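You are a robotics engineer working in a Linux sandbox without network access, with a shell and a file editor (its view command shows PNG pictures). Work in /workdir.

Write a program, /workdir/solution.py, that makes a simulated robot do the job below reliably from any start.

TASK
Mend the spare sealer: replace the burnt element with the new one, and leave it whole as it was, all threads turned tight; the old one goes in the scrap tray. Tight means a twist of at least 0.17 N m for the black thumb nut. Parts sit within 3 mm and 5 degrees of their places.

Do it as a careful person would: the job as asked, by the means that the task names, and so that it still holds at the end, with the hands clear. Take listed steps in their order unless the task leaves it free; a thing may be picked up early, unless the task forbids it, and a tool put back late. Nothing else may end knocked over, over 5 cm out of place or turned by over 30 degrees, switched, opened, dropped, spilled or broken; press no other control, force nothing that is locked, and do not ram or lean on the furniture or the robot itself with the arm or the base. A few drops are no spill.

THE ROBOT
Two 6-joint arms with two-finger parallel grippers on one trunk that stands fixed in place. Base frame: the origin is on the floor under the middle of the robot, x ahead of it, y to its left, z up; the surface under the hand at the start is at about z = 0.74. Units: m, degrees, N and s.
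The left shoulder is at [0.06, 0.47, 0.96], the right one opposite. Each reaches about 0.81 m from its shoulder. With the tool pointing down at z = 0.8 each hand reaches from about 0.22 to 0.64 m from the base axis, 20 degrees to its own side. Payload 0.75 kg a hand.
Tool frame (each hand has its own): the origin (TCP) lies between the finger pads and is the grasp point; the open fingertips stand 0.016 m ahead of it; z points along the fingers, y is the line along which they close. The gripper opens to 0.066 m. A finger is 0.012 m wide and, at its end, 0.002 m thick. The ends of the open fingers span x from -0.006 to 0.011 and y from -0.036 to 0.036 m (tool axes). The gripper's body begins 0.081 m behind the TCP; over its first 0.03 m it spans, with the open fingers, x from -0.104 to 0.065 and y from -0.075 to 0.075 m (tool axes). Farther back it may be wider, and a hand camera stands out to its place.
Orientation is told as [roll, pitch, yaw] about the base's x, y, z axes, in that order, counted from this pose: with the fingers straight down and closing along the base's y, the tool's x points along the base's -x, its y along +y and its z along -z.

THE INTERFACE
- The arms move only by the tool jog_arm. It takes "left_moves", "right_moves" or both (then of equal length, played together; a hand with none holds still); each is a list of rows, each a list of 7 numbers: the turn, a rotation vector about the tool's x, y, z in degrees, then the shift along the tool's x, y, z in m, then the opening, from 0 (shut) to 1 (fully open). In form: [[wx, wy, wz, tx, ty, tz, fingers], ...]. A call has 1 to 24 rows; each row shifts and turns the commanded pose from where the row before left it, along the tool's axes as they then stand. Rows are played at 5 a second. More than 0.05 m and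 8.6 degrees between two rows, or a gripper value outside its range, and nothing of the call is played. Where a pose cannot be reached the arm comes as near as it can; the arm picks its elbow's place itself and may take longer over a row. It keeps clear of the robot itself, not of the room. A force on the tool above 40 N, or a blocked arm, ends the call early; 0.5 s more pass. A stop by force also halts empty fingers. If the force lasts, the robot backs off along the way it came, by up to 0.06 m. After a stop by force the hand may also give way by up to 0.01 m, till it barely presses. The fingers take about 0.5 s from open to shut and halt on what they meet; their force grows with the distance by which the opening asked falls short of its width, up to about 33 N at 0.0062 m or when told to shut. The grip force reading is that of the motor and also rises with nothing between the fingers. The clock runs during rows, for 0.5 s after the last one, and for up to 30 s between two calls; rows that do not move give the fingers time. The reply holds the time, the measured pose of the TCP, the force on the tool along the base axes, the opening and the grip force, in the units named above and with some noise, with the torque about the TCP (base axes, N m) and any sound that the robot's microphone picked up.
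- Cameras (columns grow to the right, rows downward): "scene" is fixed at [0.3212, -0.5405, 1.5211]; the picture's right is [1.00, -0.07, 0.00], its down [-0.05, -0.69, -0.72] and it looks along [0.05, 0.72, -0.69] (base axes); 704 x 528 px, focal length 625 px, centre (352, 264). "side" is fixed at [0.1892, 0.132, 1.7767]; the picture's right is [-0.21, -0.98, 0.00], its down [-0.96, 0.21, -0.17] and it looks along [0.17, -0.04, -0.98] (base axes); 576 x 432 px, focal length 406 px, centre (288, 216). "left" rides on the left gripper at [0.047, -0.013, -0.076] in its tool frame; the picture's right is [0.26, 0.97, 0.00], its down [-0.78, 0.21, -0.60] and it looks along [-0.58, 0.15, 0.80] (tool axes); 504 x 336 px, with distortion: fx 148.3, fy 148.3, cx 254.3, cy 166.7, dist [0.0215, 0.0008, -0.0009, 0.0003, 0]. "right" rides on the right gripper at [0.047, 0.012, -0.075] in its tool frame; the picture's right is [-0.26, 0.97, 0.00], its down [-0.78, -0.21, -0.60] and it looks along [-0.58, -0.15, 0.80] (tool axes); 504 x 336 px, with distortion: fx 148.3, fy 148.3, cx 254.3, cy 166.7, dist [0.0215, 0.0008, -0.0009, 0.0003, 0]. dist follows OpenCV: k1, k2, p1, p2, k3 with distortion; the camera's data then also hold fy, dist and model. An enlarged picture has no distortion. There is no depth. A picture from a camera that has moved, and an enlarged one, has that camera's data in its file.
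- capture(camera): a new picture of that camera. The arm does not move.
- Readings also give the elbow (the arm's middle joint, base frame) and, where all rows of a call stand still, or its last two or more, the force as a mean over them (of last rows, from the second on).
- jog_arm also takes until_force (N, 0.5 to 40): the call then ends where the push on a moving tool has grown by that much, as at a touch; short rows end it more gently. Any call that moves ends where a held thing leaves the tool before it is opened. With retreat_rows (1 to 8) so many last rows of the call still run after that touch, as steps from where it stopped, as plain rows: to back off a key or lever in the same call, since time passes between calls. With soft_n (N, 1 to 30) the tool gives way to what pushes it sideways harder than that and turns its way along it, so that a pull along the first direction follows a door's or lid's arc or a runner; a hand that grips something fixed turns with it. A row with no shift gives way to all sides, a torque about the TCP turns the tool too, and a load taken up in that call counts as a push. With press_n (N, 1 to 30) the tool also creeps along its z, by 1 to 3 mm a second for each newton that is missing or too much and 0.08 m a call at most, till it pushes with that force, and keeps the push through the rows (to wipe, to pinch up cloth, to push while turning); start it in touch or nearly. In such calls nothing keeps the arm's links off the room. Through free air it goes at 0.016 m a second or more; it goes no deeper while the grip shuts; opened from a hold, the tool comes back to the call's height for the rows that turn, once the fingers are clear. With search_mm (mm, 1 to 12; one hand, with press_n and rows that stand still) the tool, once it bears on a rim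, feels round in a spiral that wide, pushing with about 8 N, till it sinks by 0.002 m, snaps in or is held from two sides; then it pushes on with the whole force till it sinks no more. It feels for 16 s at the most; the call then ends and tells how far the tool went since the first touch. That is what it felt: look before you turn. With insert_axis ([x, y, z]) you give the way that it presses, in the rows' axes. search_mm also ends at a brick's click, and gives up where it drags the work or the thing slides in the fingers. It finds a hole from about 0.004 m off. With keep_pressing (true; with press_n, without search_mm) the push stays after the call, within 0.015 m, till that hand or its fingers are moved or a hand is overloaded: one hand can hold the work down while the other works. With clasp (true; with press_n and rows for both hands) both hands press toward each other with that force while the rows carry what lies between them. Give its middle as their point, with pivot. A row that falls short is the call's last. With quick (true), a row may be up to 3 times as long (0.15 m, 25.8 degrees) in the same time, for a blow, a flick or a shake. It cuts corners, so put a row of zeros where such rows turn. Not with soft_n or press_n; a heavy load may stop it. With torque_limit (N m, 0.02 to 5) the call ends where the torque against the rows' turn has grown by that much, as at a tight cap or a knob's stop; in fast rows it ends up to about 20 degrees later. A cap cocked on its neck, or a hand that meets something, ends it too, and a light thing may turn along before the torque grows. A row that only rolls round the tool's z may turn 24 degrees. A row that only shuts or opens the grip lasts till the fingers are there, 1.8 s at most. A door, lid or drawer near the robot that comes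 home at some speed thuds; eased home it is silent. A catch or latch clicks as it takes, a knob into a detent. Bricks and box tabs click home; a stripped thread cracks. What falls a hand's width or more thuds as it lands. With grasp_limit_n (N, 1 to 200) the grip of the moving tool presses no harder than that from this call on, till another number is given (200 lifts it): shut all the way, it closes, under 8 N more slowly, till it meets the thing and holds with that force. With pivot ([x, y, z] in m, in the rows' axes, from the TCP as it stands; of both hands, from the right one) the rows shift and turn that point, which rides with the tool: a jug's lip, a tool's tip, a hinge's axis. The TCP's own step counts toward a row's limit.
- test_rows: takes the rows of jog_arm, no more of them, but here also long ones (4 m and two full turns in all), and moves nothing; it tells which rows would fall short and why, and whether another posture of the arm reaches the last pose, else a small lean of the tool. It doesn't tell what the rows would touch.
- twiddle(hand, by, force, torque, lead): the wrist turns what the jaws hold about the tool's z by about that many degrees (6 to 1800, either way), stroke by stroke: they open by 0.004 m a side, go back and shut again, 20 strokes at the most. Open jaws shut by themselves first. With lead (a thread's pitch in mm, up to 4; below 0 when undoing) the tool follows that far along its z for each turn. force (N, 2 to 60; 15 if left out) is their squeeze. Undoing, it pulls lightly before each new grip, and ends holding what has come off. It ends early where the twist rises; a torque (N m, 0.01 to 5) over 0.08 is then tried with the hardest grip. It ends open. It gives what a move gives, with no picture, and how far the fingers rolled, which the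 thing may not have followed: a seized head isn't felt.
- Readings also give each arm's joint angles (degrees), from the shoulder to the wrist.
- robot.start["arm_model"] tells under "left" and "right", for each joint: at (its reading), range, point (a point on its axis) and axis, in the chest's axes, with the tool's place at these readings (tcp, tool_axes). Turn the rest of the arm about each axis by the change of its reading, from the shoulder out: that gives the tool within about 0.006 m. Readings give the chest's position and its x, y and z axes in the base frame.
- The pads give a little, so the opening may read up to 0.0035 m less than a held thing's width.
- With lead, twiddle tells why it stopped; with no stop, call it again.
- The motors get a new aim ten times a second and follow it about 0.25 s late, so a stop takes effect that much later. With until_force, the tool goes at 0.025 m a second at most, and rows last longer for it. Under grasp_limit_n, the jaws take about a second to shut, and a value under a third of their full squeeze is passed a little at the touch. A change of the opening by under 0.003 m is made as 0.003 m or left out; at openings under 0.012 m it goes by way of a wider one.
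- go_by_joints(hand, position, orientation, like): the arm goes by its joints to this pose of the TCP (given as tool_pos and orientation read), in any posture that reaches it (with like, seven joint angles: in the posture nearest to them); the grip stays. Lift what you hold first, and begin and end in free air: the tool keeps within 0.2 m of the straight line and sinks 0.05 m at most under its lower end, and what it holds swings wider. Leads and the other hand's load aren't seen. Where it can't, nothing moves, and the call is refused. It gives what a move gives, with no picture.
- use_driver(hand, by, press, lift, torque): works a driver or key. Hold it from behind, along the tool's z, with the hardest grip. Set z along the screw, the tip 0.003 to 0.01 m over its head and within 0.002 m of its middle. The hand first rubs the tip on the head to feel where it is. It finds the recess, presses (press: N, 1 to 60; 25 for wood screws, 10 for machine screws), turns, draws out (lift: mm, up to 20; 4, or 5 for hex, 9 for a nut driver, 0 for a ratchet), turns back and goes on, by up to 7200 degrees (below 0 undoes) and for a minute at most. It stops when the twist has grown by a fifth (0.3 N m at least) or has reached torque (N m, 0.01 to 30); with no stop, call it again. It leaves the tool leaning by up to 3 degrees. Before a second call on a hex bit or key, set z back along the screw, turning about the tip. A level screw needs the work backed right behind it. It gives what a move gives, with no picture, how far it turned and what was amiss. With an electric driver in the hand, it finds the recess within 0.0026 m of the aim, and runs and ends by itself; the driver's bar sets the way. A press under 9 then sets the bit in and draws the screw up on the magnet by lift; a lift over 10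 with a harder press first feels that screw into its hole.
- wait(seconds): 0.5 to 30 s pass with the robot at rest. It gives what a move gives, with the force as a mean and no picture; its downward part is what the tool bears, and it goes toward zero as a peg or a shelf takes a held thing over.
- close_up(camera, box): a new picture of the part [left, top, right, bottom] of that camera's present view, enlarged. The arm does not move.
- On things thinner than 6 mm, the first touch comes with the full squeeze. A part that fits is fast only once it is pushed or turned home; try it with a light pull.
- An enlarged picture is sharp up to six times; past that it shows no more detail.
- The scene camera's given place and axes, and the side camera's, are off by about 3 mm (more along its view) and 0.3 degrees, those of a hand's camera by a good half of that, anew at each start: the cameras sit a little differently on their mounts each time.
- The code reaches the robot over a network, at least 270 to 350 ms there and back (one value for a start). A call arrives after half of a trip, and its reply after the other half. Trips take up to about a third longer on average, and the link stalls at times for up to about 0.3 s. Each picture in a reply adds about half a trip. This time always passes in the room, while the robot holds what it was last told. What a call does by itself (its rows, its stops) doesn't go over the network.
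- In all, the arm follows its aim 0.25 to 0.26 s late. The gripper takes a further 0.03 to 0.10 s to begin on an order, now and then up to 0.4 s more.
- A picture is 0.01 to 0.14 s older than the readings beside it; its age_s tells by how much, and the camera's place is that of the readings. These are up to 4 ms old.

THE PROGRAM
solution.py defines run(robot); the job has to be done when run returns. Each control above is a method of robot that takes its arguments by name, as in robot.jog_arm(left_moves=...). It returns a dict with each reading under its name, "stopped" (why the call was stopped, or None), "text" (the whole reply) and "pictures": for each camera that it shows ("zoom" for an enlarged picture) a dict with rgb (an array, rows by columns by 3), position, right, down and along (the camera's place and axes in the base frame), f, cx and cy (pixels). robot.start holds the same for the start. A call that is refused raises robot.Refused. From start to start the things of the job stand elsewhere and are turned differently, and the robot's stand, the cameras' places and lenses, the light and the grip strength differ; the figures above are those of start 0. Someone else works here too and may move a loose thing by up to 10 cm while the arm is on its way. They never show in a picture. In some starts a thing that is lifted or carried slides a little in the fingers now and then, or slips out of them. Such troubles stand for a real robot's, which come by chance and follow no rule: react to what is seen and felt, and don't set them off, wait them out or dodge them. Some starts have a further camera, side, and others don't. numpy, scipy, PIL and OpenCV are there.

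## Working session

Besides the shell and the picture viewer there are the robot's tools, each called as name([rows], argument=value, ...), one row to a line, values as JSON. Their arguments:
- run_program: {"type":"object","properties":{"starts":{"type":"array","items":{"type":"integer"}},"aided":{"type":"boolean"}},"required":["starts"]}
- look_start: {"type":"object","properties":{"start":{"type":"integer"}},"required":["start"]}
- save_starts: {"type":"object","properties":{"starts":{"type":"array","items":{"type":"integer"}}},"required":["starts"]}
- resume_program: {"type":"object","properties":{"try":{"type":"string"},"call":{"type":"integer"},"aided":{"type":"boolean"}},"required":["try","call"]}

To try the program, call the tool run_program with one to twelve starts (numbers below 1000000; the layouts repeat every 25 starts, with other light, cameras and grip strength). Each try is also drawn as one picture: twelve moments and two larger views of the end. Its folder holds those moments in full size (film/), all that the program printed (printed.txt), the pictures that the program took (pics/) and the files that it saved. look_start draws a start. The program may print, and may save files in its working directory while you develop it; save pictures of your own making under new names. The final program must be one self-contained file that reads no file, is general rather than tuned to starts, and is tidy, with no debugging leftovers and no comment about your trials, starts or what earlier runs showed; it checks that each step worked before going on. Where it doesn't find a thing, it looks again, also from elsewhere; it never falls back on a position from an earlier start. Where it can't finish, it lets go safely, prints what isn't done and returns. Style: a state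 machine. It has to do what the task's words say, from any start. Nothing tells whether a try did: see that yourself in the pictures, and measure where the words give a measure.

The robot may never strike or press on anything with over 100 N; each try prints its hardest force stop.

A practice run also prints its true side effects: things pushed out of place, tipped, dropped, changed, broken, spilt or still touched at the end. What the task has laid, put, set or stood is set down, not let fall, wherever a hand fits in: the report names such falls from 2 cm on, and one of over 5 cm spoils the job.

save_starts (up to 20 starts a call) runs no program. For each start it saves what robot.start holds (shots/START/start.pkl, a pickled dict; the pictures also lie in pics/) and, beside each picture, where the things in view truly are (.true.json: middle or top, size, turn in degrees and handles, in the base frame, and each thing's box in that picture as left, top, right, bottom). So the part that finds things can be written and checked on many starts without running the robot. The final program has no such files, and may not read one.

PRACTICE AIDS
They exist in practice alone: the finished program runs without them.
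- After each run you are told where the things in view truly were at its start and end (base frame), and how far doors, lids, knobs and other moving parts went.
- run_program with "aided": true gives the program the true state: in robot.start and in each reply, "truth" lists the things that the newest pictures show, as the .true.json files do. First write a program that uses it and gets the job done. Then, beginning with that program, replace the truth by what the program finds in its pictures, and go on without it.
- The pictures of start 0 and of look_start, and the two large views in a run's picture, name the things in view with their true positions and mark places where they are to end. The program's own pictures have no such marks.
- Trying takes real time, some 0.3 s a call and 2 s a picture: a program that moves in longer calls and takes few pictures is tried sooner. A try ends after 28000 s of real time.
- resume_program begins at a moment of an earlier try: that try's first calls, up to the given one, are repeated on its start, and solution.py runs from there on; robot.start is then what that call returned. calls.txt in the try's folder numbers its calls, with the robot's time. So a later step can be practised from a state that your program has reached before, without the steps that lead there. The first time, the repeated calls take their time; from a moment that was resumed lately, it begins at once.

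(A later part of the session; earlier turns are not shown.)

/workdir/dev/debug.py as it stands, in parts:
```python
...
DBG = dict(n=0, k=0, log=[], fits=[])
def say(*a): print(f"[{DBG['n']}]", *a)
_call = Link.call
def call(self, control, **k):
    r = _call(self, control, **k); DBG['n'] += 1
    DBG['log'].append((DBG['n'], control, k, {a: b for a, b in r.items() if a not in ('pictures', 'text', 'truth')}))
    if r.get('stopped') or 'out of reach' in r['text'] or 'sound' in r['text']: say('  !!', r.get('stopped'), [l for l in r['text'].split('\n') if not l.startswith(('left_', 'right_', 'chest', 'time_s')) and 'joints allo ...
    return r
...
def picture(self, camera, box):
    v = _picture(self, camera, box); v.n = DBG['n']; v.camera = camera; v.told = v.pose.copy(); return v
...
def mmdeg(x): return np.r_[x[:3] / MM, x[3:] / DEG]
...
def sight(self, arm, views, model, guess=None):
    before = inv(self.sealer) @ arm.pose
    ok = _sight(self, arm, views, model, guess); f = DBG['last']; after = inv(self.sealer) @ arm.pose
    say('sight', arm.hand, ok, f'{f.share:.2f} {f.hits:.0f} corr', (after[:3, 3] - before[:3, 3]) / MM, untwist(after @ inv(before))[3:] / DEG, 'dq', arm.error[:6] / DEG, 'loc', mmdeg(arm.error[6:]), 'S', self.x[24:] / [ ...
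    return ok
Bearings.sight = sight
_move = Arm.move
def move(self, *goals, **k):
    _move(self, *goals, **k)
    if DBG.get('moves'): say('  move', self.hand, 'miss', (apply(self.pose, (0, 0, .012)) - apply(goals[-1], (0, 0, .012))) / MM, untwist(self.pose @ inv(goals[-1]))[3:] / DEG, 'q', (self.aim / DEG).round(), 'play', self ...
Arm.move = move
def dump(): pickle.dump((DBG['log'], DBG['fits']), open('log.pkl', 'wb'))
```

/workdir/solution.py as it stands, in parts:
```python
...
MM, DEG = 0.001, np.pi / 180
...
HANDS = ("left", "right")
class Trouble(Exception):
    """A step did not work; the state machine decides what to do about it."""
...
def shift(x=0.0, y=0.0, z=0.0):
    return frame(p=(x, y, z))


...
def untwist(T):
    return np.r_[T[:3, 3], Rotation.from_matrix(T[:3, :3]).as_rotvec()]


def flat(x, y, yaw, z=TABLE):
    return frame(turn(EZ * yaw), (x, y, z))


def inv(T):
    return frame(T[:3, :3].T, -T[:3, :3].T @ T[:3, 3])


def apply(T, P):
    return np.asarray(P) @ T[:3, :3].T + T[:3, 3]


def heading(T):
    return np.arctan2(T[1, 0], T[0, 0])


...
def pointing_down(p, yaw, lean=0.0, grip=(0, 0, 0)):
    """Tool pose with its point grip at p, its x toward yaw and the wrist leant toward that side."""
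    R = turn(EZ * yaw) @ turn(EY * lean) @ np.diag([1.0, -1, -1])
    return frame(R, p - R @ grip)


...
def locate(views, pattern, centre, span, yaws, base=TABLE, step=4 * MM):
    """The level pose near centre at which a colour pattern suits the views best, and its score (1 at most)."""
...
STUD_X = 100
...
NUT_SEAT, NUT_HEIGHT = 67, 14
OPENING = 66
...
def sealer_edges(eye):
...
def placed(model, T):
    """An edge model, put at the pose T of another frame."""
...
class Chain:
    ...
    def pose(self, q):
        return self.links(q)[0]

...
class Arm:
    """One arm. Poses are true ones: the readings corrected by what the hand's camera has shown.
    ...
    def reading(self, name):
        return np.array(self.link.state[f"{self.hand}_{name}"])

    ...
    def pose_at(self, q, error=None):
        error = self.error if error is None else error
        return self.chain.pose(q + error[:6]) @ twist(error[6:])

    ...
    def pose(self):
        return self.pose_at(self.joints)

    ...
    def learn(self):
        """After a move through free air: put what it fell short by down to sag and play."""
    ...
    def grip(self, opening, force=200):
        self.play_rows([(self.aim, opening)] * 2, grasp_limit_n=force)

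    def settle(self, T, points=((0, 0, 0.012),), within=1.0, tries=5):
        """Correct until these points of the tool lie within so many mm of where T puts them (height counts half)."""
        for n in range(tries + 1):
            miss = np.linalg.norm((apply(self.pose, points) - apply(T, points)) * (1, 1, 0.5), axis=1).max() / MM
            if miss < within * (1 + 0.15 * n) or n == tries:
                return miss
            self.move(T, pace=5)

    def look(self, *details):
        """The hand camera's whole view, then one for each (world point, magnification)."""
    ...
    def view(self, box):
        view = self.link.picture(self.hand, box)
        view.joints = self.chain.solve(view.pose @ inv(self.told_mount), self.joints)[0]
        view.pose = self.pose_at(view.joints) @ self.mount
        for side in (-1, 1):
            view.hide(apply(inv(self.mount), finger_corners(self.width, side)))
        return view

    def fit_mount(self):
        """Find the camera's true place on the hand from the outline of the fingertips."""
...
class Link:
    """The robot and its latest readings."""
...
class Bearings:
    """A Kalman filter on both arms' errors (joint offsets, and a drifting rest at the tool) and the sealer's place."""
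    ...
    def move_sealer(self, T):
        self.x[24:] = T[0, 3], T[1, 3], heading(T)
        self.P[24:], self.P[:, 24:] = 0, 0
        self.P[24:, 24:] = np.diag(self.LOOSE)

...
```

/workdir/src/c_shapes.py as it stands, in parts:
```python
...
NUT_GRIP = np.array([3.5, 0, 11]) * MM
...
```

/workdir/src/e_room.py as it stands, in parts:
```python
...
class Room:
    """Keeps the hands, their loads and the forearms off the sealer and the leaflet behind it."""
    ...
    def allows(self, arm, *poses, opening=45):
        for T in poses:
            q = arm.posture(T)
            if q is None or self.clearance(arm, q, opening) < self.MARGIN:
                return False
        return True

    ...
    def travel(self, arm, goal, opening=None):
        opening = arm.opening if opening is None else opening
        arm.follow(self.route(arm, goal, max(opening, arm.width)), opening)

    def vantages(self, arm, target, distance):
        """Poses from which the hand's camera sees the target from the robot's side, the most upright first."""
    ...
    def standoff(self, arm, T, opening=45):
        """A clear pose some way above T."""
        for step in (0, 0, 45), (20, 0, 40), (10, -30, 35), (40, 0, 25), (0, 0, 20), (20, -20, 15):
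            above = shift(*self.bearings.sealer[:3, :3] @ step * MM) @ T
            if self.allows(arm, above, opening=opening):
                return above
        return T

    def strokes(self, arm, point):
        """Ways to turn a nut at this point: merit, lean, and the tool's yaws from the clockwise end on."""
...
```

```bash
cd /workdir && python3 - <<'E'
p='/workdir/dev/debug.py'; s=open(p).read()
s=s.replace("""def say(*a): print(f"[{DBG['n']}]", *a)""","""DBG['f'] = open('dbg.txt', 'w', buffering=1)
def say(*a): print(f"[{DBG['n']}]", *a, file=DBG['f'])
def truth(name): return [t for t in DBG.get('truth', []) if name in t['name']]""")
s=s.replace("    DBG['log'].append(","    if r.get('truth') and r.get('pictures'): DBG['truth'] = r['truth']\n    DBG['log'].append(")
a=s.index("_move = Arm.move"); b=s.index("def dump")
s=s[:a]+'''DBG['joints'] = []
_follow = Arm.follow
def follow(self, path, opening=None, hold=1, free=True):
    _follow(self, path, opening, hold, False); q = self.joints
    DBG['joints'].append((self.hand, free, q, self.aim + self.lead + self.sag, self.lead / self.play, self.aim.copy()))
    if free: self.learn()
    A, B = self.pose_at(q), self.pose_at(path[-1])
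    if DBG.get('moves'): say('  move', self.hand, len(path), 'miss', (apply(A, (0, 0, .012)) - apply(B, (0, 0, .012))) / MM, untwist(A @ inv(B))[3:] / DEG, 'q', (q / DEG).round())
Arm.follow = follow
def dump(): pickle.dump((DBG['log'], DBG['fits'], DBG['joints']), open('log.pkl', 'wb'))
'''
open(p,'w').write(s)
E
cat > dev/e10.py <<'E'
import traceback
def home(arm): return pointing_down(np.array([0.25, 0.36 * arm.side, 1.0]), np.pi)
def whole(eye):
    return np.vstack([sealer_edges(eye)] + [placed(nut_edges, shift(s * STUD_X * MM, 0, NUT_SEAT * MM))(eye) for s in DBG['nuts']])
def run(robot):
  try:
    DBG['moves'] = 1; DBG['nuts'] = [-1, 1]
    link = Link(robot); arms = [Arm(link, h) for h in HANDS]; B = Bearings(arms); room = Room(B)
    for arm in arms:
        p = arm.pose[:3, 3]; arm.move(pointing_down(np.array([0.25, p[1], max(p[2], 0.98)]), np.pi), home(arm), pace=35)
    views = [link.picture(c, (0, 0) + size) for c, size in link.fixed.items()]
    S, score = locate(views, whole_sealer_pattern, (0.45, 0), (0.22, 0.35), np.arange(-135, -44, 3) * DEG); say(score, S[:2, 3], heading(S) / DEG)
    B.move_sealer(S)
    for arm in arms:
        S = B.sealer
        room.travel(arm, next(room.vantages(arm, apply(S, (0.02, 0, .05)), 0.25)))
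        say('mount', arm.fit_mount(), mmdeg(untwist(arm.mount @ inv(arm.told_mount))))
        views = arm.look()
        guess, score = locate(views, whole_sealer_pattern, S[:2, 3], (0.06, 0.06), heading(S) + np.arange(-12, 13, 2) * DEG); say('guess', score, mmdeg(untwist(inv(S) @ guess)))
        B.sight(arm, views, whole, guess)
        room.travel(arm, home(arm))
    for end in (1, -1):
        point = lambda z=0: apply(B.sealer, (end * STUD_X * MM, 0, (76.5 + z) * MM))
        merit, lean, yaws, arm = max(((*w, arm) for arm in arms for w in room.strokes(arm, point())), key=lambda w: w[0])
        say('plan', end, arm.hand, lean / DEG, yaws[[0, -1]] / DEG)
        at = lambda yaw, z=0: pointing_down(point(z), yaw, lean, NUT_GRIP)
        mid = yaws[len(yaws) // 2]
        room.travel(arm, room.standoff(arm, at(mid, 22)), 40); B.sight(arm, arm.look(), whole)
        room.travel(arm, at(mid, 22)); B.sight(arm, arm.look((point(), 3)), whole)
        arm.settle(at(mid, 20)); arm.move(at(mid), pace=5); say('settled', arm.settle(at(mid))); B.sight(arm, arm.look((point(), 3)), whole)
        DBG['nuts'].remove(end)
        arm.move(*[at(y) for y in yaws[len(yaws) // 2::-1]], opening=36); z = 0
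        def nut():
            arm.view((150, 90, 350, 223)); t = min(truth('nut'), key=lambda t: np.linalg.norm(t['centre'] - point())); return t['centre'], t['yaw'], t['tilt']
        def held(): return apply(inv(B.sealer), apply(arm.pose, NUT_GRIP)) / MM - (end * STUD_X, 0, 76.5)
        for stroke in range(24):
            arm.settle(at(yaws[0], z), within=1.2); h0 = held()
            arm.grip(0); h1 = held(); w = arm.width
            arm.move(*[at(y, z + 5 * k / len(yaws)) for k, y in enumerate(yaws)][1:], free=False); h2 = held()
            say('stroke', stroke, 'before', h0, 'gripped', h1, w, arm.reading('grasp_force'), 'after', h2, arm.width, 'F', arm.reading('contact_force'), 'T', arm.reading('wrist_torque'))
            arm.move(at(yaws[-1], z + 10), pace=3, free=False); h3 = held()
            say('    pulled', h3, 'F', arm.reading('contact_force'), 'nut', nut())
            if h3[2] - h1[2] > 6: break
            z = max(0, h2[2] - h1[2] + z - 0.5)
            arm.move(at(yaws[-1], z), free=False); arm.grip(36)
            arm.move(*[at(y, z) for y in yaws[::-1]])
        arm.move(at(yaws[-1], 24), *[at(y, 24) for y in yaws[:len(yaws) // 2:-1]])
        arm.look((point(), 3), (point(10), 5)); say('lifted', nut())
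        rest = truth('strip rest') or [t for t in robot.start['truth'] if t['name'] == 'strip rest']
        R = flat(*rest[0]['centre'][:2], rest[0]['yaw'] * DEG)
        N = sorted([t['centre'] for t in robot.start['truth'] if 'nut' in t['name']], key=lambda p: -p[1]); Hh, F = np.array(N)[:, :2]
        R = B.sealer @ inv(flat(*(Hh + F) / 2, np.arctan2(*(F - Hh)[::-1]))) @ R
        spot = apply(R, (end * 0.03, 0, 0.018))
        toward = np.arctan2(*(arm.chain.shoulder - spot)[1::-1]) + (np.pi if lean < 0 else 0)
        for d in (0, 20, -20, 40, -40, 60, -60, 80, -80, 100, -100, 120, -120):
            T = pointing_down(spot, toward + d * DEG, lean, NUT_GRIP)
            if room.allows(arm, T, shift(z=0.08) @ T, opening=36): break
        else: raise Trouble('no spot')
        say('spot yaw', d)
        room.travel(arm, shift(z=0.08) @ T); B.sight(arm, arm.look((spot, 2)), whole)
        arm.move(shift(z=0.015) @ T); arm.settle(shift(z=0.015) @ T)
        for k in (10, 5, 2, 0, -2, -4, -6):
            arm.move(shift(z=k * MM) @ T, free=False, pace=3); say('down', k, (arm.pose[:3, 3] - T[:3, 3]) / MM, arm.reading('contact_force'), nut())
        arm.grip(36); arm.move(shift(z=0.08) @ T); arm.look((spot, 2)); say('put', truth('nut'))
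        room.travel(arm, next(room.vantages(arm, point(-10), 0.15)), OPENING); B.sight(arm, arm.look((point(-10), 4)), whole)
        room.travel(arm, home(arm))
  except Exception: say(traceback.format_exc())
  finally: dump()
E
cat src/[a-e]_*.py dev/debug.py dev/e10.py > solution.py
```

```text
(no output)
```

run_program(starts=[0,4], aided=true)

```text
start 0: the program ran to its end; ended at 1027 s after 432 calls; force stops 0; side effects: none; picture: runs/012_start0/film.png
truly, at the start (base frame, m): spare sealer middle [0.456, 0.127, 0.796], turned -93.0 degrees; new element middle [0.263, 0.07, 0.758], turned -90.0 degrees; jaw cover middle [0.454, 0.102, 0.802], turned -93.0 degrees; black thumb nut middle [0.461, 0.202, 0.814], turned -93.0 degrees; black thumb nut middle [0.448, 0.002, 0.814], turned -93.0 degrees; scrap tray top [0.568, 0.077, 0.744], turned -90.0 degrees; spare sealer arm middle [0.468, 0.327, 0.985], turned to 115.0 degrees (shut 0.0, open 115.0); strip rest middle [0.307, 0.07, 0.748], turned -90.0 degrees; folded red t-shirt middle [0.448, -0.2, 0.771], turned -88.0 degrees; folded grey t-shirt middle [0.445, -0.196, 0.75], turned -91.0 degrees; scrap tray middle [0.568, 0.077, 0.753], turned -90.0 degrees; sealer leaflet middle [0.755, 0.056, 0.873], turned -82.0 degrees; yellow t-shirt middle [0.37, -0.44, 0.77], its own corners (two of the hem, then the upper outer ends) [[0.292, -0.42, 0.742], [0.359, -0.468, 0.744], [0.359, -0.526, 0.741], [0.314, -0.351, 0.741]], the middle of its top edge [0.469, -0.464, 0.749], 17% lying open
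truly, at the end (base frame, m): spare sealer middle [0.455, 0.127, 0.796], turned -95.0 degrees; new element middle [0.261, 0.069, 0.758], turned -89.0 degrees; jaw cover middle [0.452, 0.103, 0.802], turned -95.0 degrees; black thumb nut middle [0.301, 0.098, 0.752], turned 145.0 degrees; black thumb nut middle [0.302, 0.037, 0.752], turned -43.0 degrees; burnt element middle [0.453, 0.103, 0.802], turned -95.0 degrees; scrap tray top [0.568, 0.077, 0.744], turned -90.0 degrees; strip rest middle [0.302, 0.069, 0.748], turned -89.0 degrees; yellow t-shirt middle [0.37, -0.44, 0.77], its own corners (two of the hem, then the upper outer ends) [[0.292, -0.42, 0.742], [0.359, -0.468, 0.744], [0.359, -0.526, 0.741], [0.314, -0.351, 0.741]], the middle of its top edge [0.469, -0.464, 0.749], 17% lying open; scrap tray middle [0.568, 0.077, 0.753], turned -90.0 degrees; spare sealer arm middle [0.471, 0.328, 0.985], turned to 115.0 degrees (shut 0.0, open 115.0); folded grey t-shirt middle [0.445, -0.196, 0.75], turned -91.0 degrees; folded red t-shirt middle [0.448, -0.2, 0.771], turned -88.0 degrees; sealer leaflet middle [0.755, 0.056, 0.873], turned -82.0 degrees
truly, parts that move: spare sealer arm turns from 0 (shut) to 115 (open) degrees: 115 at the start, 115 to 115 on the way, 115 at the end

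start 4: the program ran to its end; ended at 1030 s after 450 calls; force stops 0; side effects: none; picture: runs/012_start4/film.png
truly, at the start (base frame, m): spare sealer middle [0.476, -0.075, 0.796], turned -80.0 degrees; new element middle [0.297, -0.095, 0.758], turned -89.0 degrees; jaw cover middle [0.48, -0.1, 0.802], turned -80.0 degrees; black thumb nut middle [0.463, -0.002, 0.814], turned -80.0 degrees; black thumb nut middle [0.497, -0.199, 0.814], turned -80.0 degrees; scrap tray top [0.593, -0.093, 0.744], turned -87.0 degrees; spare sealer arm middle [0.441, 0.122, 0.985], turned to 115.0 degrees (shut 0.0, open 115.0); strip rest middle [0.341, -0.095, 0.748], turned -89.0 degrees; folded red t-shirt middle [0.486, -0.375, 0.771], turned -86.0 degrees; folded grey t-shirt middle [0.483, -0.372, 0.75], turned -88.0 degrees; scrap tray middle [0.593, -0.093, 0.753], turned -87.0 degrees
truly, at the end (base frame, m): spare sealer middle [0.473, -0.078, 0.796], turned -80.0 degrees; new element middle [0.297, -0.095, 0.758], turned -89.0 degrees; jaw cover middle [0.477, -0.103, 0.802], turned -80.0 degrees; black thumb nut middle [0.459, -0.005, 0.818], turned -21.0 degrees; black thumb nut middle [0.343, -0.121, 0.752], turned 16.0 degrees; burnt element middle [0.477, -0.103, 0.802], turned -80.0 degrees; scrap tray top [0.593, -0.093, 0.744], turned -87.0 degrees; spare sealer arm middle [0.436, 0.119, 0.985], turned to 115.0 degrees (shut 0.0, open 115.0); folded red t-shirt middle [0.486, -0.375, 0.771], turned -86.0 degrees; folded grey t-shirt middle [0.483, -0.372, 0.75], turned -88.0 degrees; strip rest middle [0.341, -0.095, 0.748], turned -89.0 degrees; yellow t-shirt middle [0.419, -0.618, 0.77], its own corners (two of the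 hem, then the upper outer ends) [[0.341, -0.601, 0.742], [0.41, -0.647, 0.744], [0.412, -0.704, 0.741], [0.36, -0.532, 0.741]], the middle of its top edge [0.519, -0.638, 0.749], 17% lying open
truly, parts that move: spare sealer arm turns from 0 (shut) to 115 (open) degrees: 115 at the start, 115 to 115 on the way, 115 at the end
```

```bash
cd /workdir && grep -v "  move" runs/012_start0/dbg.txt | cut -c1-230
```

```text
[4] 0.7823067182376061 [0.45 0.1 ] -93.0
[11] mount True [-2.11 -0.59  3.11  0.   -0.   -0.  ]
[12] guess 0.7681558006688168 [-4.2   3.79  0.    0.    0.    0.  ]
[12] sight left True 0.71 166 corr [ 0.77 -2.57 -2.08] [ 0.06 -0.06 -0.35] dq [ 0.19  0.17  0.11 -0.   -0.36  0.01] loc [ 0.02  0.    0.02  0.   -0.01 -0.  ] S [455.88  98.92 -92.86]
[20] mount True [ 0.19  1.07  0.05 -0.   -0.    0.  ]
[21] guess 0.6815171340416217 [11.59  8.59  0.    0.    0.    6.  ]
[21] sight right True 0.93 184 corr [ 2.87 -2.2  -2.22] [-3.11  5.32 -0.69] dq [-1.54  0.4  -0.07  5.15 -3.31  0.34] loc [ 0.19 -0.17  0.07 -0.13 -0.05  0.01] S [463.93 110.19 -93.4 ]
[22] plan 1 left 29.000000000000004 [ 53.9 207.9]
[24] sight left True 0.82 52 corr [ 2.13  1.74 -0.66] [-1.16 -0.01  0.13] dq [-1.27 -0.35  0.88  0.39  0.03 -1.03] loc [-0.51  0.21  0.38  0.13  0.06 -0.11] S [459.29 113.02 -92.58]
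[27] sight left True 0.67 74 corr [-1.27  0.49  2.23] [-0.46 -0.03  0.36] dq [-1.31 -1.33  2.38  0.61 -0.33 -0.76] loc [-0.78  0.43 -0.56  0.09  0.2  -0.24] S [455.17 115.87 -92.44]
[31] settled 0.7686168252464685
[33] sight left True 0.74 58 corr [-0.36 -0.36  0.36] [ 0.19  0.29 -0.03] dq [-1.25 -1.63  2.88  0.52 -0.51 -0.93] loc [-0.58  0.42 -0.77 -0.05  0.25 -0.13] S [454.36 116.62 -92.7 ]
[40] stroke 0 before [-0.2  -0.45  0.06] gripped [2.02 0.24 0.34] 23.0 32.8 after [ 3.65 -5.09  1.19] 22.9 F [-12.2  20.6   0.2] T [-0.19 -0.19 -0.24]
[42]     pulled [ 3.5  -6.98  1.23] F [  6.5 -11.1  -7.2] nut ([0.44, 0.004, 0.814], 60.0, 0)
[50] stroke 1 before [-0.49 -0.8   1.75] gripped [-0.89 -1.34  1.34] 23.2 32.7 after [ 5.64 -8.2   2.08] 22.9 F [-12.8  21.6  -0.7] T [-0.21 -0.15 -0.17]
[52]     pulled [ 5.22 -9.31  3.4 ] F [ 0.3 -2.6 -9.7] nut ([0.44, 0.003, 0.815], -151.0, 0)
[64] stroke 2 before [-0.47  0.81 -1.36] gripped [-1.6  -1.06 -1.43] 23.4 33.4 after [ 6.4  -9.04 -0.75] 22.9 F [-12.7  19.1   0. ] T [-0.27 -0.26 -0.13]
[66]     pulled [ 6.39 -9.15 -0.75] F [  9.  -19.9  -8. ] nut ([0.442, 0.003, 0.814], -7.0, 0)
[76] stroke 3 before [-0.2  -0.58  0.85] gripped [-0.12 -0.37  0.84] 23.0 33.3 after [ 6.05 -7.14  1.82] 22.9 F [-11.7  20.4  -0.5] T [-0.27 -0.29 -0.13]
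[78]     pulled [ 6.05 -7.24  1.93] F [ 4.8 -9.4 -9. ] nut ([0.442, 0.003, 0.815], 137.0, 0)
[85] stroke 4 before [-0.76  0.37  2.81] gripped [-0.82  0.29  2.74] 23.4 32.7 after [ 6.56 -7.2   3.5 ] 23.2 F [-12.3  19.8  -0.5] T [-0.21 -0.18 -0.21]
[87]     pulled [ 6.31 -9.44  4.72] F [ 0.9 -3.2 -8.7] nut ([0.441, 0.003, 0.816], -74.0, 0)
[94] stroke 5 before [0.13 0.59 1.91] gripped [-0.38 -0.37  1.56] 23.8 33.1 after [ 6.27 -8.63  2.51] 23.8 F [-12.3  19.3   0.1] T [-0.22 -0.11 -0.17]
[96]     pulled [ 6.15 -9.31  2.83] F [  7.8 -15.4 -10.1] nut ([0.441, 0.003, 0.815], 80.0, 0)
[103] stroke 6 before [0.34 0.63 1.92] gripped [ 0.23 -0.74  1.95] 23.0 33.3 after [ 6.06 -7.99  2.8 ] 22.9 F [-11.   18.9   0.3] T [-0.21  0.   -0.19]
[105]     pulled [ 5.32 -9.75  5.82] F [-13.8  23.5 -10.5] nut ([0.44, 0.003, 0.819], -122.0, 1)
[112] stroke 7 before [-0.19 -0.17  2.35] gripped [-0.93 -0.88  1.78] 22.8 32.4 after [ 7.37 -8.23  2.73] 22.8 F [-12.3  19.2  -1.2] T [-0.16 -0.21 -0.16]
[114]     pulled [ 7.38 -8.36  2.82] F [ 13.1 -26.3  -9.4] nut ([0.442, 0.002, 0.816], 29.0, 0)
[121] stroke 8 before [ 0.1  -1.01  2.71] gripped [ 0.55 -0.51  2.84] 23.599999999999998 32.8 after [ 6.9  -7.23  3.91] 23.599999999999998 F [-12.   20.6  -1.4] T [-0.26 -0.16 -0.21]
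[123]     pulled [ 6.25 -9.73  4.43] F [  1.8  -5.5 -11.9] nut ([0.44, 0.002, 0.817], -179.0, 0)
[132] stroke 9 before [-0.19 -0.15  2.35] gripped [-0.82 -1.48  1.53] 23.2 32.8 after [  7.09 -11.42   2.39] 23.2 F [-11.   17.7   0.4] T [-0.14 -0.12 -0.23]
[134]     pulled [  6.11 -12.21   5.34] F [-11.   16.6 -11.1] nut ([0.439, 0.003, 0.819], -23.0, 1)
[142] stroke 10 before [0.02 0.49 4.25] gripped [-0.68 -0.92  3.99] 22.8 32.2 after [  7.79 -10.42   4.83] 22.8 F [-13.3  21.   -0.2] T [-0.28 -0.25 -0.15]
[144]     pulled [  7.66 -10.68   4.91] F [ -3.    1.5 -11.3] nut ([0.441, 0.002, 0.817], 131.0, 0)
[151] stroke 11 before [0.05 0.26 4.2 ] gripped [-0.5  -0.61  4.33] 22.9 33.3 after [ 7.84 -9.74  5.07] 22.8 F [-11.7  17.7   0.2] T [ 0.27  0.   -0.18]
[153]     pulled [  7.77 -11.43   6.32] F [  6.6 -16.7  -9.7] nut ([0.439, 0.002, 0.818], -78.0, 0)
[160] stroke 12 before [-0.07 -0.05  3.95] gripped [-0.53 -0.81  3.77] 23.099999999999998 33.1 after [  8.36 -10.47   4.81] 23.0 F [-12.   19.7  -1.3] T [-0.2  -0.15 -0.25]
[162]     pulled [  8.51 -10.56   4.92] F [  9.8 -19.8 -11.2] nut ([0.441, 0.001, 0.818], 73.0, 0)
[169] stroke 13 before [-0.18 -0.47  4.73] gripped [-0.08 -0.13  4.44] 23.2 33.1 after [  8.21 -10.     5.42] 23.099999999999998 F [-13.8  20.3  -0.9] T [-0.38 -0.27 -0.16]
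[171]     pulled [  8.18 -10.24   5.5 ] F [ 11.  -23.9  -9.6] nut ([0.441, 0.001, 0.818], -132.0, 0)
[180] stroke 14 before [-0.83  0.08  4.72] gripped [-1.07  0.03  4.7 ] 22.7 32.7 after [ 8.54 -6.49  8.95] 22.7 F [-11.9  18.4  -0.3] T [-0.09 -0.12 -0.21]
[182]     pulled [ 4.15 -3.15 14.76] F [ 4.3 -8.6 -4.8] nut ([0.449, 0.005, 0.828], 23.0, 1)
[187] lifted ([0.453, -0.001, 0.84], -46.0, 0)
[187] spot yaw 20
[190] sight left True 0.87 160 corr [2.87 3.81 0.31] [ 0.38 -0.1   0.66] dq [-1.43 -0.61  0.96  0.68  0.54 -1.  ] loc [-1.27  0.72  0.18 -0.01 -0.05 -0.24] S [457.34 114.16 -92.67]
[195] down 10 [ 0.85  0.43 10.93] [ 1.4 -2.7  2.9] ([0.307, 0.038, 0.768], -44.0, 0)
[197] down 5 [0.48 1.32 6.3 ] [0.3 1.6 5.2] ([0.307, 0.039, 0.762], -44.0, 0)
[199] down 2 [0.08 2.   2.25] [-1.4  4.1  5.9] ([0.307, 0.04, 0.759], -44.0, 1)
[201] down 0 [-0.11  0.47  0.77] [-1.5  5.3  4.9] ([0.306, 0.038, 0.758], -44.0, 0)
[203] down -2 [-0.05  1.87 -1.99] [-1.5  7.4  4.3] ([0.306, 0.039, 0.755], -44.0, 0)
[205] down -4 [-0.12  1.47 -3.07] [-3.   6.8  5.7] ([0.306, 0.039, 0.754], -44.0, 1)
[207] down -6 [ 0.63  0.78 -4.44] [-2.9  6.6  6.7] ([0.307, 0.038, 0.752], -44.0, 0)
[211] put [{'name': 'black thumb nut', 'centre': [0.459, 0.2, 0.814], 'size': [0.025, 0.024, 0.014], 'yaw': -94.0, 'tilt': 0, 'foot_top_z': [0.807, 0.821]}, {'name': 'black thumb nut', 'centre': [0.307, 0.038, 0.752], 'size': [0.0
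[214] sight left True 0.58 130 corr [-2.68  0.1  -1.08] [ 0.31 -0.12 -0.21] dq [-1.55 -0.36  0.62  0.63  0.45 -1.13] loc [-0.77  1.69  0.6   0.05 -0.21 -0.  ] S [458.88 112.5  -92.73]
[215] plan -1 left -29.000000000000004 [ 28.46 147.46]
[217] sight left True 0.89 107 corr [-1.04 -0.66 -2.89] [ 0.33  0.1  -0.01] dq [-1.59 -0.06  0.26  0.63  0.38 -0.97] loc [-1.06  0.46  2.43 -0.08 -0.03 -0.11] S [459.82 111.39 -92.53]
[220] sight left True 0.84 132 corr [-0.94  0.84  1.87] [-0.12  0.4  -0.12] dq [-1.56 -0.13  0.33  0.55  0.48 -0.9 ] loc [ 0.25  0.91  1.6  -0.02  0.24  0.01] S [459.12 111.53 -92.45]
[226] settled 0.9134707917683693
[228] sight left True 0.83 112 corr [-0.17 -0.21  0.42] [0.01 0.08 0.02] dq [-1.55 -0.13  0.34  0.53  0.5  -0.88] loc [ 0.51  0.72  1.33 -0.02  0.29  0.  ] S [459.07 111.48 -92.46]
[233] stroke 0 before [-0.68 -0.51  0.23] gripped [0.93 0.42 0.3 ] 23.599999999999998 32.8 after [ 0.09 -1.57  0.97] 23.599999999999998 F [-11.6   9.7   0.3] T [-0.05  0.14 -0.15]
[235]     pulled [ 0.04 -1.71  1.08] F [ -2.9   1.2 -11.7] nut ([0.459, 0.2, 0.814], 26.0, 0)
[242] stroke 1 before [ 0.1  -1.08  0.55] gripped [ 0.95 -0.67  0.54] 22.9 33.0 after [ 0.35 -0.94  0.85] 22.9 F [-13.1   7.6  -0.3] T [-0.15 -0.05 -0.11]
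[244]     pulled [ 0.42 -0.98  1.16] F [-21.   14.  -13.9] nut ([0.459, 0.2, 0.814], 146.0, 0)
[251] stroke 2 before [ 0.6  -0.04 -0.59] gripped [ 0.9   0.08 -0.59] 23.599999999999998 33.2 after [-0.1  -1.46 -0.01] 23.5 F [-21.1  14.    0.5] T [-0.04 -0.3  -0.14]
[253]     pulled [0.43 1.2  1.49] F [-24.6  15.2 -13.2] nut ([0.461, 0.2, 0.816], -97.0, 0)
[260] stroke 3 before [-0.12  0.05  0.54] gripped [1.21 0.48 0.44] 23.8 32.3 after [0.31 2.87 1.1 ] 23.8 F [ 9.8 -6.8  0.4] T [ 0.29  0.05 -0.08]
[262]     pulled [0.33 2.66 1.31] F [ 27.7 -18.5 -10.5] nut ([0.461, 0.201, 0.815], 23.0, 0)
[271] stroke 4 before [0.89 0.42 0.82] gripped [1.07 0.9  0.74] 23.2 33.4 after [-0.02  2.66  1.12] 23.0 F [-7.5  6.7 -0.6] T [-0.09  0.06 -0.15]
[273]     pulled [0.13 2.5  1.31] F [ -7.9   5.9 -15. ] nut ([0.461, 0.201, 0.815], 144.0, 0)
[281] stroke 5 before [ 0.16  0.21 -0.09] gripped [ 0.86  0.26 -0.29] 23.4 32.9 after [0.06 2.64 0.38] 23.2 F [-18.9  13.5  -0.4] T [-0.04 -0.33 -0.14]
[283]     pulled [0.2  2.63 0.49] F [ 26.5 -16.8  -8.3] nut ([0.461, 0.201, 0.815], -100.0, 0)
[290] stroke 6 before [-0.29  0.57  0.08] gripped [ 0.7   0.58 -0.34] 23.8 33.0 after [-0.34  2.28  0.45] 23.8 F [-8.6  4.4 -0.7] T [ 0.26 -0.09 -0.13]
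[292]     pulled [-0.12  2.08  0.77] F [-23.7  15.2 -14.8] nut ([0.461, 0.201, 0.816], 20.0, 0)
[299] stroke 7 before [-0.27 -0.21  0.65] gripped [0.28 0.18 0.64] 23.4 33.0 after [-0.35  1.96  1.03] 23.2 F [ 5.7 -4.4  0.9] T [-0.03  0.09 -0.15]
[301]     pulled [-0.29  1.83  1.13] F [ 25.1 -17.  -10.7] nut ([0.46, 0.202, 0.816], 141.0, 0)
[308] stroke 8 before [ 0.78 -0.2   0.64] gripped [ 0.73 -0.28  0.44] 23.2 33.2 after [-0.14  2.21  1.23] 23.099999999999998 F [-7.1  4.9 -0.2] T [ 0.18  0.03 -0.09]
[310]     pulled [0.   1.97 1.39] F [-16.6  10.  -13.6] nut ([0.46, 0.202, 0.816], -102.0, 0)
[317] stroke 9 before [-0.03  0.22  0.72] gripped [0.23 0.18 0.52] 23.8 32.8 after [-0.4   1.89  1.03] 23.599999999999998 F [ 9.8 -6.9  1.5] T [ 0.1   0.07 -0.12]
[319]     pulled [-0.36  1.67  1.23] F [ -3.2   1.2 -13.3] nut ([0.46, 0.202, 0.816], 16.0, 0)
[326] stroke 10 before [ 0.26 -0.07  0.63] gripped [0.57 0.19 1.04] 23.599999999999998 32.4 after [-0.58  2.07  1.4 ] 23.599999999999998 F [-12.3   8.4   0.6] T [ 0.1  -0.12 -0.12]
[328]     pulled [-0.56  1.85  1.63] F [-16.8  10.5 -14.8] nut ([0.46, 0.202, 0.816], 136.0, 0)
[335] stroke 11 before [-0.48  0.53  0.86] gripped [-0.05  0.65  0.85] 22.9 33.3 after [-0.85  1.34  1.43] 22.9 F [-21.2  14.8  -0.5] T [-0.09 -0.43 -0.1 ]
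[337]     pulled [-0.53  1.65  2.41] F [-26.1  18.5 -14.4] nut ([0.461, 0.201, 0.818], -105.0, 0)
[344] stroke 12 before [ 0.35 -1.02  0.94] gripped [ 1.11 -0.59  0.95] 23.599999999999998 33.0 after [0.1  4.88 1.08] 23.599999999999998 F [10.8 -7.1  0.7] T [ 0.37 -0.08 -0.13]
[346]     pulled [0.15 4.7  1.22] F [ 11.4  -7.5 -11.3] nut ([0.461, 0.202, 0.817], 13.0, 0)
[353] stroke 13 before [-0.16  0.11 -0.51] gripped [ 0.35  0.29 -0.49] 23.8 32.8 after [-0.74  3.3  -0.08] 23.599999999999998 F [-0.6  1.4  0.1] T [ 0.25 -0.03 -0.1 ]
[355]     pulled [-0.72  3.19  0.12] F [ 10.5  -6.6 -13.5] nut ([0.461, 0.202, 0.817], 133.0, 0)
[362] stroke 14 before [ 0.31 -0.24  0.62] gripped [ 0.43 -0.12  0.72] 22.9 33.4 after [-0.37  3.84  1.2 ] 22.9 F [-16.6  12.5  -0.6] T [-0.22 -0.43 -0.11]
[364]     pulled [-0.29  3.7   1.31] F [ 28.4 -18.3  -8.7] nut ([0.461, 0.202, 0.817], -107.0, 0)
[371] stroke 15 before [0.03 0.22 0.44] gripped [0.16 0.25 0.64] 23.5 33.3 after [-0.48  3.31  1.19] 23.4 F [-18.4  13.7  -0.2] T [-0.11 -0.39 -0.16]
[373]     pulled [-0.51  3.17  1.37] F [  1.7  -0.8 -12.5] nut ([0.461, 0.202, 0.818], 10.0, 0)
[380] stroke 16 before [ 0.05 -0.17  0.65] gripped [ 0.5  -0.38  0.06] 23.8 33.0 after [-0.59  3.73  0.72] 23.8 F [-18.2  12.   -0.6] T [-0.04 -0.43 -0.12]
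[382]     pulled [-0.54  3.6   0.73] F [13.  -8.9 -8.2] nut ([0.461, 0.202, 0.818], 129.0, 0)
[391] stroke 17 before [ 0.32 -0.47  1.01] gripped [ 0.4  -0.35  1.02] 23.099999999999998 32.9 after [-0.39  3.65  1.72] 23.0 F [-0.4  1.3  1.6] T [ 0.24 -0.17 -0.13]
[393]     pulled [-0.35  3.42  1.94] F [ -7.3   5.  -13.2] nut ([0.461, 0.202, 0.818], -109.0, 0)
[400] stroke 18 before [0.9  0.17 0.74] gripped [ 0.45 -0.04  0.74] 23.3 33.3 after [-0.21  3.03  3.84] 23.3 F [-3.8  2.6 -0.2] T [ 0.04  0.05 -0.12]
[402]     pulled [0.11 3.7  9.92] F [ 19.9 -13.3  -3.3] nut ([0.461, 0.202, 0.827], 10.0, 1)
[407] lifted ([0.46, 0.202, 0.838], -40.0, 0)
[407] spot yaw -20
[411] sight left True 0.94 113 corr [1.5  0.58 2.52] [ 0.   -0.23  0.66] dq [-1.6   0.05 -0.05  0.64  0.61 -0.98] loc [ 1.26  0.55 -0.49  0.13  0.35 -0.38] S [460.01 111.12 -92.71]
[416] down 10 [-0.18  0.19 10.46] [-2.2  3.4  5.2] ([0.305, 0.099, 0.768], 146.0, 0)
[418] down 5 [-0.45  0.33  6.49] [-3.5  4.7  5.8] ([0.305, 0.099, 0.764], 146.0, 0)
[420] down 2 [-0.71  0.25  2.44] [-3.3  4.5  6.5] ([0.305, 0.099, 0.76], 146.0, 0)
[422] down 0 [-0.9   0.22  0.55] [-2.4  4.6  6.1] ([0.305, 0.099, 0.758], 146.0, 0)
[424] down -2 [-0.76  0.07 -2.22] [-3.3  5.2  6.1] ([0.305, 0.099, 0.755], 146.0, 0)
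[426] down -4 [-0.75  0.34 -4.  ] [-2.9  4.8  5.8] ([0.305, 0.099, 0.754], 146.0, 0)
[428] down -6 [-0.21 -0.38 -5.48] [-4.3  6.5  7.3] ([0.305, 0.098, 0.752], 146.0, 0)
[432] put [{'name': 'black thumb nut', 'centre': [0.301, 0.098, 0.752], 'size': [0.025, 0.024, 0.014], 'yaw': 145.0, 'tilt': 0, 'foot_top_z': [0.745, 0.759]}, {'name': 'black thumb nut', 'centre': [0.302, 0.037, 0.752], 'size': [0
[432] Traceback (most recent call last):
  File "solution.py", line 860, in run
    room.travel(arm, next(room.vantages(arm, point(-10), 0.15)), OPENING); B.sight(arm, arm.look((point(-10), 4)), whole)
                     ~~~~^^^^^^^^^^^^^^^^^^^^^^^^^^^^^^^^^^^^^^
StopIteration
```

```bash
cd /workdir && sed -n '/\[94\] stroke 5/,/\[112\] stroke 7/p' runs/012_start0/dbg.txt | cut -c1-200; echo; grep -v "  move" runs/012_start4/dbg.txt | sed 's/ F \[.*T /  T /; s/F \[.*nut/ nut/; s/loc.*//' | cut -c1-170 | grep -v " down " | awk 'NR<48 || NR%6<2' | head -90
```

```text
[94] stroke 5 before [0.13 0.59 1.91] gripped [-0.38 -0.37  1.56] 23.8 33.1 after [ 6.27 -8.63  2.51] 23.8 F [-12.3  19.3   0.1] T [-0.22 -0.11 -0.17]
[95]   move left 2 miss [-9.52 -5.81 -8.74] [ 0.52  1.23 -1.67] q [ 61.  62.  38. -29.  80.  92.]
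[96]     pulled [ 6.15 -9.31  2.83] F [  7.8 -15.4 -10.1] nut ([0.441, 0.003, 0.815], 80.0, 0)
[97]   move left 1 miss [-9.15 -5.84  0.53] [ 0.45  0.62 -1.47] q [ 61.  61.  38. -30.  80.  92.]
[100]   move left 45 miss [ 0.62 -0.38 -0.06] [ 0.1  -0.1   0.16] q [ 41.  61.  39.  29.  79. -91.]
[103]   move left 44 miss [-8.21 -5.77 -3.99] [ 0.23  0.85 -1.62] q [ 61.  61.  38. -30.  80.  92.]
[103] stroke 6 before [0.34 0.63 1.92] gripped [ 0.23 -0.74  1.95] 23.0 33.3 after [ 6.06 -7.99  2.8 ] 22.9 F [-11.   18.9   0.3] T [-0.21  0.   -0.19]
[104]   move left 2 miss [-9.92 -4.93 -6.22] [ 0.41  1.62 -1.23] q [ 61.  61.  37. -29.  81.  92.]
[105]     pulled [ 5.32 -9.75  5.82] F [-13.8  23.5 -10.5] nut ([0.44, 0.003, 0.819], -122.0, 1)
[106]   move left 1 miss [-9.27 -5.78  0.38] [ 0.51  0.88 -1.27] q [ 61.  62.  37. -30.  80.  92.]
[109]   move left 45 miss [-0.16  0.19  0.03] [0.09 0.23 0.01] q [ 41.  61.  39.  29.  79. -91.]
[112]   move left 44 miss [-8.5  -7.08 -4.42] [ 0.46  0.97 -1.77] q [ 61.  62.  37. -30.  80.  92.]
[112] stroke 7 before [-0.19 -0.17  2.35] gripped [-0.93 -0.88  1.78] 22.8 32.4 after [ 7.37 -8.23  2.73] 22.8 F [-12.3  19.2  -1.2] T [-0.16 -0.21 -0.16]

[4] 0.6653773815600903 [ 0.48 -0.1 ] -78.0
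[11] mount True [-1.09 -0.07 -1.41 -0.    0.    0.  ]
[12] guess 0.6397938971971944 [-3.08  4.74  0.    0.    0.   -2.  ]
[12] sight left True 0.75 118 corr [ 3.76 -5.66 -1.67] [-0.41 -0.89  3.11] dq [-0.    0.3  -0.15  0.26 -0.63  0.98] 
[20] mount True [ 1.54  1.23 -2.54  0.   -0.   -0.  ]
[21] guess 0.8189425719411749 [-1.34 -7.89  0.    0.    0.    0.  ]
[21] sight right True 0.76 178 corr [-2.07  0.61 -1.63] [ 2.24 -0.97  0.58] dq [ 0.77  0.41 -0.11 -2.05 -1.64  0.2 ] 
[22] plan 1 right 0.0 [-239.27  -57.27]
[24] sight right True 0.73 138 corr [-1.17  0.97 -0.69] [-0.22  0.09  0.03] dq [ 0.79  0.42 -0.06 -1.95 -1.53  0.44] 
[27] sight right True 0.82 162 corr [-0.18  1.62  2.15] [-0.5  -0.04  0.15] dq [ 0.77  0.11  0.26 -1.9  -1.22  0.75] 
[29] settled 0.7587339051689036
[31] sight right True 0.72 99 corr [-0.26  0.04  0.33] [-0.09 -0.03 -0.11] dq [ 0.77 -0.    0.43 -1.88 -1.22  0.81] 
[39] stroke 0 before [0.38 0.32 0.13] gripped [0.38 0.32 0.13] 24.0 33.1 after [-0.55 -0.62  0.62] 24.0  T [ 0.2  -0.19 -0.23]
[41]     pulled [-1.26 -3.94  1.66]  nut ([0.493, -0.199, 0.815], 101.0, 0)
[51] stroke 1 before [-0.17 -0.52  0.23] gripped [ 0.52 -1.62 -0.  ] 24.0 32.8 after [-1.04 -2.58  0.43] 24.0  T [-0.33  0.3  -0.11]
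[53]     pulled [-1.73 -4.98  2.46]  nut ([0.492, -0.199, 0.816], -79.0, 0)
[63] stroke 2 before [0.76 0.24 0.71] gripped [ 1.78 -2.09  0.1 ] 24.0 32.7 after [-2.44 -4.02  0.59] 24.0  T [ 0.12 -0.42 -0.18]
[65]     pulled [-2.54 -5.56  1.06]  nut ([0.492, -0.199, 0.815], 102.0, 0)
[75] stroke 3 before [-0.14 -0.42  0.92] gripped [ 1.45 -1.74  0.8 ] 24.0 32.5 after [-1.82 -3.16  1.22] 24.0  T [ 0.12 -0.28 -0.2 ]
[77]     pulled [-2.41 -4.73  2.88]  nut ([0.493, -0.199, 0.817], -78.0, 0)
[87] stroke 4 before [-0.77  0.26 -0.09] gripped [ 0.44 -1.6  -0.61] 24.0 32.4 after [-0.48 -3.    0.21] 24.0  T [ 0.06 -0.43 -0.11]
[89]     pulled [-1.42 -5.03  2.55]  nut ([0.492, -0.199, 0.818], 102.0, 0)
[100] stroke 5 before [-0.06  0.3   1.03] gripped [ 0.85 -2.26 -0.1 ] 24.0 32.6 after [-0.99 -3.63  0.59] 24.0  T [ 0.08 -0.46 -0.12]
[102]     pulled [-1.3  -5.56  1.96]  nut ([0.492, -0.199, 0.817], -79.0, 0)
[111] stroke 6 before [-0.42 -0.93 -0.58] gripped [ 0.49 -2.5  -0.8 ] 24.0 33.0 after [-0.79 -3.29 -0.1 ] 24.0  T [ 0.17 -0.33 -0.2 ]
[113]     pulled [-0.73 -5.17 -0.14]  nut ([0.492, -0.199, 0.816], 101.0, 0)
[123] stroke 7 before [-0.2  -0.72  1.01] gripped [ 0.86 -0.49  0.91] 23.599999999999998 33.3 after [-0.56 -1.31  1.52] 23.599999999999998  T [ 0.13 -0.21 -0.21]
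[125]     pulled [-0.87 -3.87  1.49]  nut ([0.493, -0.199, 0.817], -81.0, 0)
[134] stroke 8 before [0.91 0.53 0.61] gripped [ 1.72 -1.53  0.32] 23.599999999999998 33.3 after [-1.69 -3.75  0.98] 23.599999999999998  T [ 0.12 -0.27 -0.16]
[136]     pulled [-1.68 -4.47  0.87]  nut ([0.493, -0.2, 0.817], 99.0, 0)
[145] stroke 9 before [-0.25 -0.1   0.53] gripped [ 0.89 -1.63  0.31] 23.599999999999998 33.3 after [-0.24 -2.09  0.72] 23.599999999999998  T [ 0.03 -0.4  -0.12]
[147]     pulled [-0.52 -5.16  1.97]  nut ([0.492, -0.2, 0.818], -83.0, 0)
[156] stroke 10 before [-0.44 -0.31  0.91] gripped [ 0.65 -2.15  0.79] 23.2 32.5 after [ 0.21 -2.41  1.21] 23.2  T [ 0.   -0.06 -0.19]
[158]     pulled [ 0.19 -2.49  1.31]  nut ([0.495, -0.2, 0.818], 92.0, 0)
[167] stroke 11 before [0.66 0.08 1.02] gripped [ 1.08 -1.34  0.91] 23.2 33.0 after [ 0.02 -1.74  1.61] 22.8  T [-0.15 -0.21 -0.15]
[169]     pulled [-0.29 -5.02  2.06]  nut ([0.492, -0.2, 0.818], -91.0, 0)
[179] stroke 12 before [-0.53  0.32  1.1 ] gripped [ 0.6  -1.84  0.69] 23.2 32.8 after [-0.09 -1.56  4.14] 23.2  T [-0.02  0.16 -0.15]
[181]     pulled [-0.12 -1.2  10.42]  nut ([0.496, -0.199, 0.828], 89.0, 0)
[187] lifted ([0.496, -0.199, 0.842], 5.0, 0)
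[187] spot yaw 0
[190] sight right True 0.99 134 corr [-1.29  1.83 -0.12] [ 0.25 -0.05  0.42] dq [ 0.75  0.16  0.12 -1.94 -1.08  0.17] 
[212] put [{'name': 'black thumb nut', 'centre': [0.463, -0.002, 0.814], 'size': [0.025, 0.024, 0.014], 'yaw': -81.0, 'tilt': 0, 'foot_top_z': [0.807, 0.821]}, {'name': '
[215] sight right True 0.76 97 corr [-1.15  1.13 -0.2 ] [0.08 0.02 0.05] dq [ 0.79  0.3  -0.13 -1.98 -0.97  0.43] 
[216] plan -1 right 29.000000000000004 [-137.86  -60.86]
[218] sight right True 0.99 66 corr [-0.5   0.9  -0.89] [ 0.21  0.02 -0.32] dq [ 0.8   0.18  0.12 -2.   -1.18  0.3 ] 
[221] sight right True 0.93 108 corr [0.29 0.27 1.22] [-0.21  0.13  0.27] dq [ 0.76  0.19  0.03 -1.92 -1.05  0.25] 
[225] settled 0.9886657215737817
[227] sight right True 0.98 110 corr [0.11 0.03 0.25] [-0.01  0.16  0.08] dq [ 0.74  0.23 -0.06 -1.86 -1.01  0.22] 
[231] stroke 0 before [-0.02 -0.54  0.37] gripped [-0.19 -0.9   0.4 ] 24.0 32.8 after [0.26 0.22 0.17] 24.0  T [ 0.32 -0.11 -0.21]
[249]     pulled [ 0.26 -0.09 -1.04]  nut ([0.463, -0.002, 0.814], 154.0, 0)
[255] stroke 3 before [-0.94 -0.52  1.34] gripped [-0.89 -0.13  1.34] 23.2 32.9 after [-0.97 -0.29  1.16] 23.2  T [-0.21  0.06 -0.13]
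[271]     pulled [-1.56 -3.1  -0.7 ]  nut ([0.46, -0.003, 0.815], 21.0, 0)
[279] stroke 6 before [-0.84  0.03  0.85] gripped [-1.4  -0.3   0.73] 24.0 33.2 after [-2.52 -3.74  0.61] 24.0  T [ 0.23 -0.21 -0.2 ]
[295]     pulled [-2.64 -3.99 -0.22]  nut ([0.46, -0.003, 0.815], -103.0, 0)
[301] stroke 9 before [-0.43  0.19  1.02] gripped [-1.3  -0.6   0.93] 22.8 32.9 after [-2.76 -3.6   0.91] 22.8  T [ 0.13 -0.35 -0.2 ]
[317]     pulled [-0.76 -4.34 -1.  ]  nut ([0.459, -0.004, 0.816], 127.0, 0)
[323] stroke 12 before [-0.78  1.05  0.17] gripped [-1.65  0.26  0.27] 23.599999999999998 33.1 after [-3.23 -4.98  0.09] 23.599999999999998  T [-0.05 -0.3  -0.23]
[342]     pulled [-2.68 -4.92 -0.43]  nut ([0.459, -0.004, 0.816], 2.0, 0)
[347] stroke 15 before [ 0.24  0.27 -0.25] gripped [-1.09 -0.96 -0.26] 22.8 33.1 after [-2.79 -4.26 -0.32] 22.8  T [ 0.29 -0.2  -0.25]
[366]     pulled [-2.71 -4.53  0.  ]  nut ([0.46, -0.004, 0.817], -126.0, 0)
[371] stroke 18 before [-0.35  0.28  1.05] gripped [-1.46 -0.25  1.15] 23.599999999999998 32.6 after [-3.36 -4.52  0.81] 23.599999999999998  T [-0.19 -0.11 -0.24]
[388]     pulled [-1.5  -4.62 -1.29]  nut ([0.459, -0.004, 0.817], 106.0, 0)
[394] stroke 21 before [-0.21  0.12 -0.36] gripped [-0.93 -0.49 -0.57] 23.2 33.2 after [-2.54 -4.79 -0.69] 23.2  T [-0.2   0.13 -0.12]
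[414]     pulled [-2.39 -5.29 -0.09]  nut ([0.459, -0.005, 0.818], -21.0, 0)
[422] lifted ([0.459, -0.005, 0.818], -21.0, 0)
```

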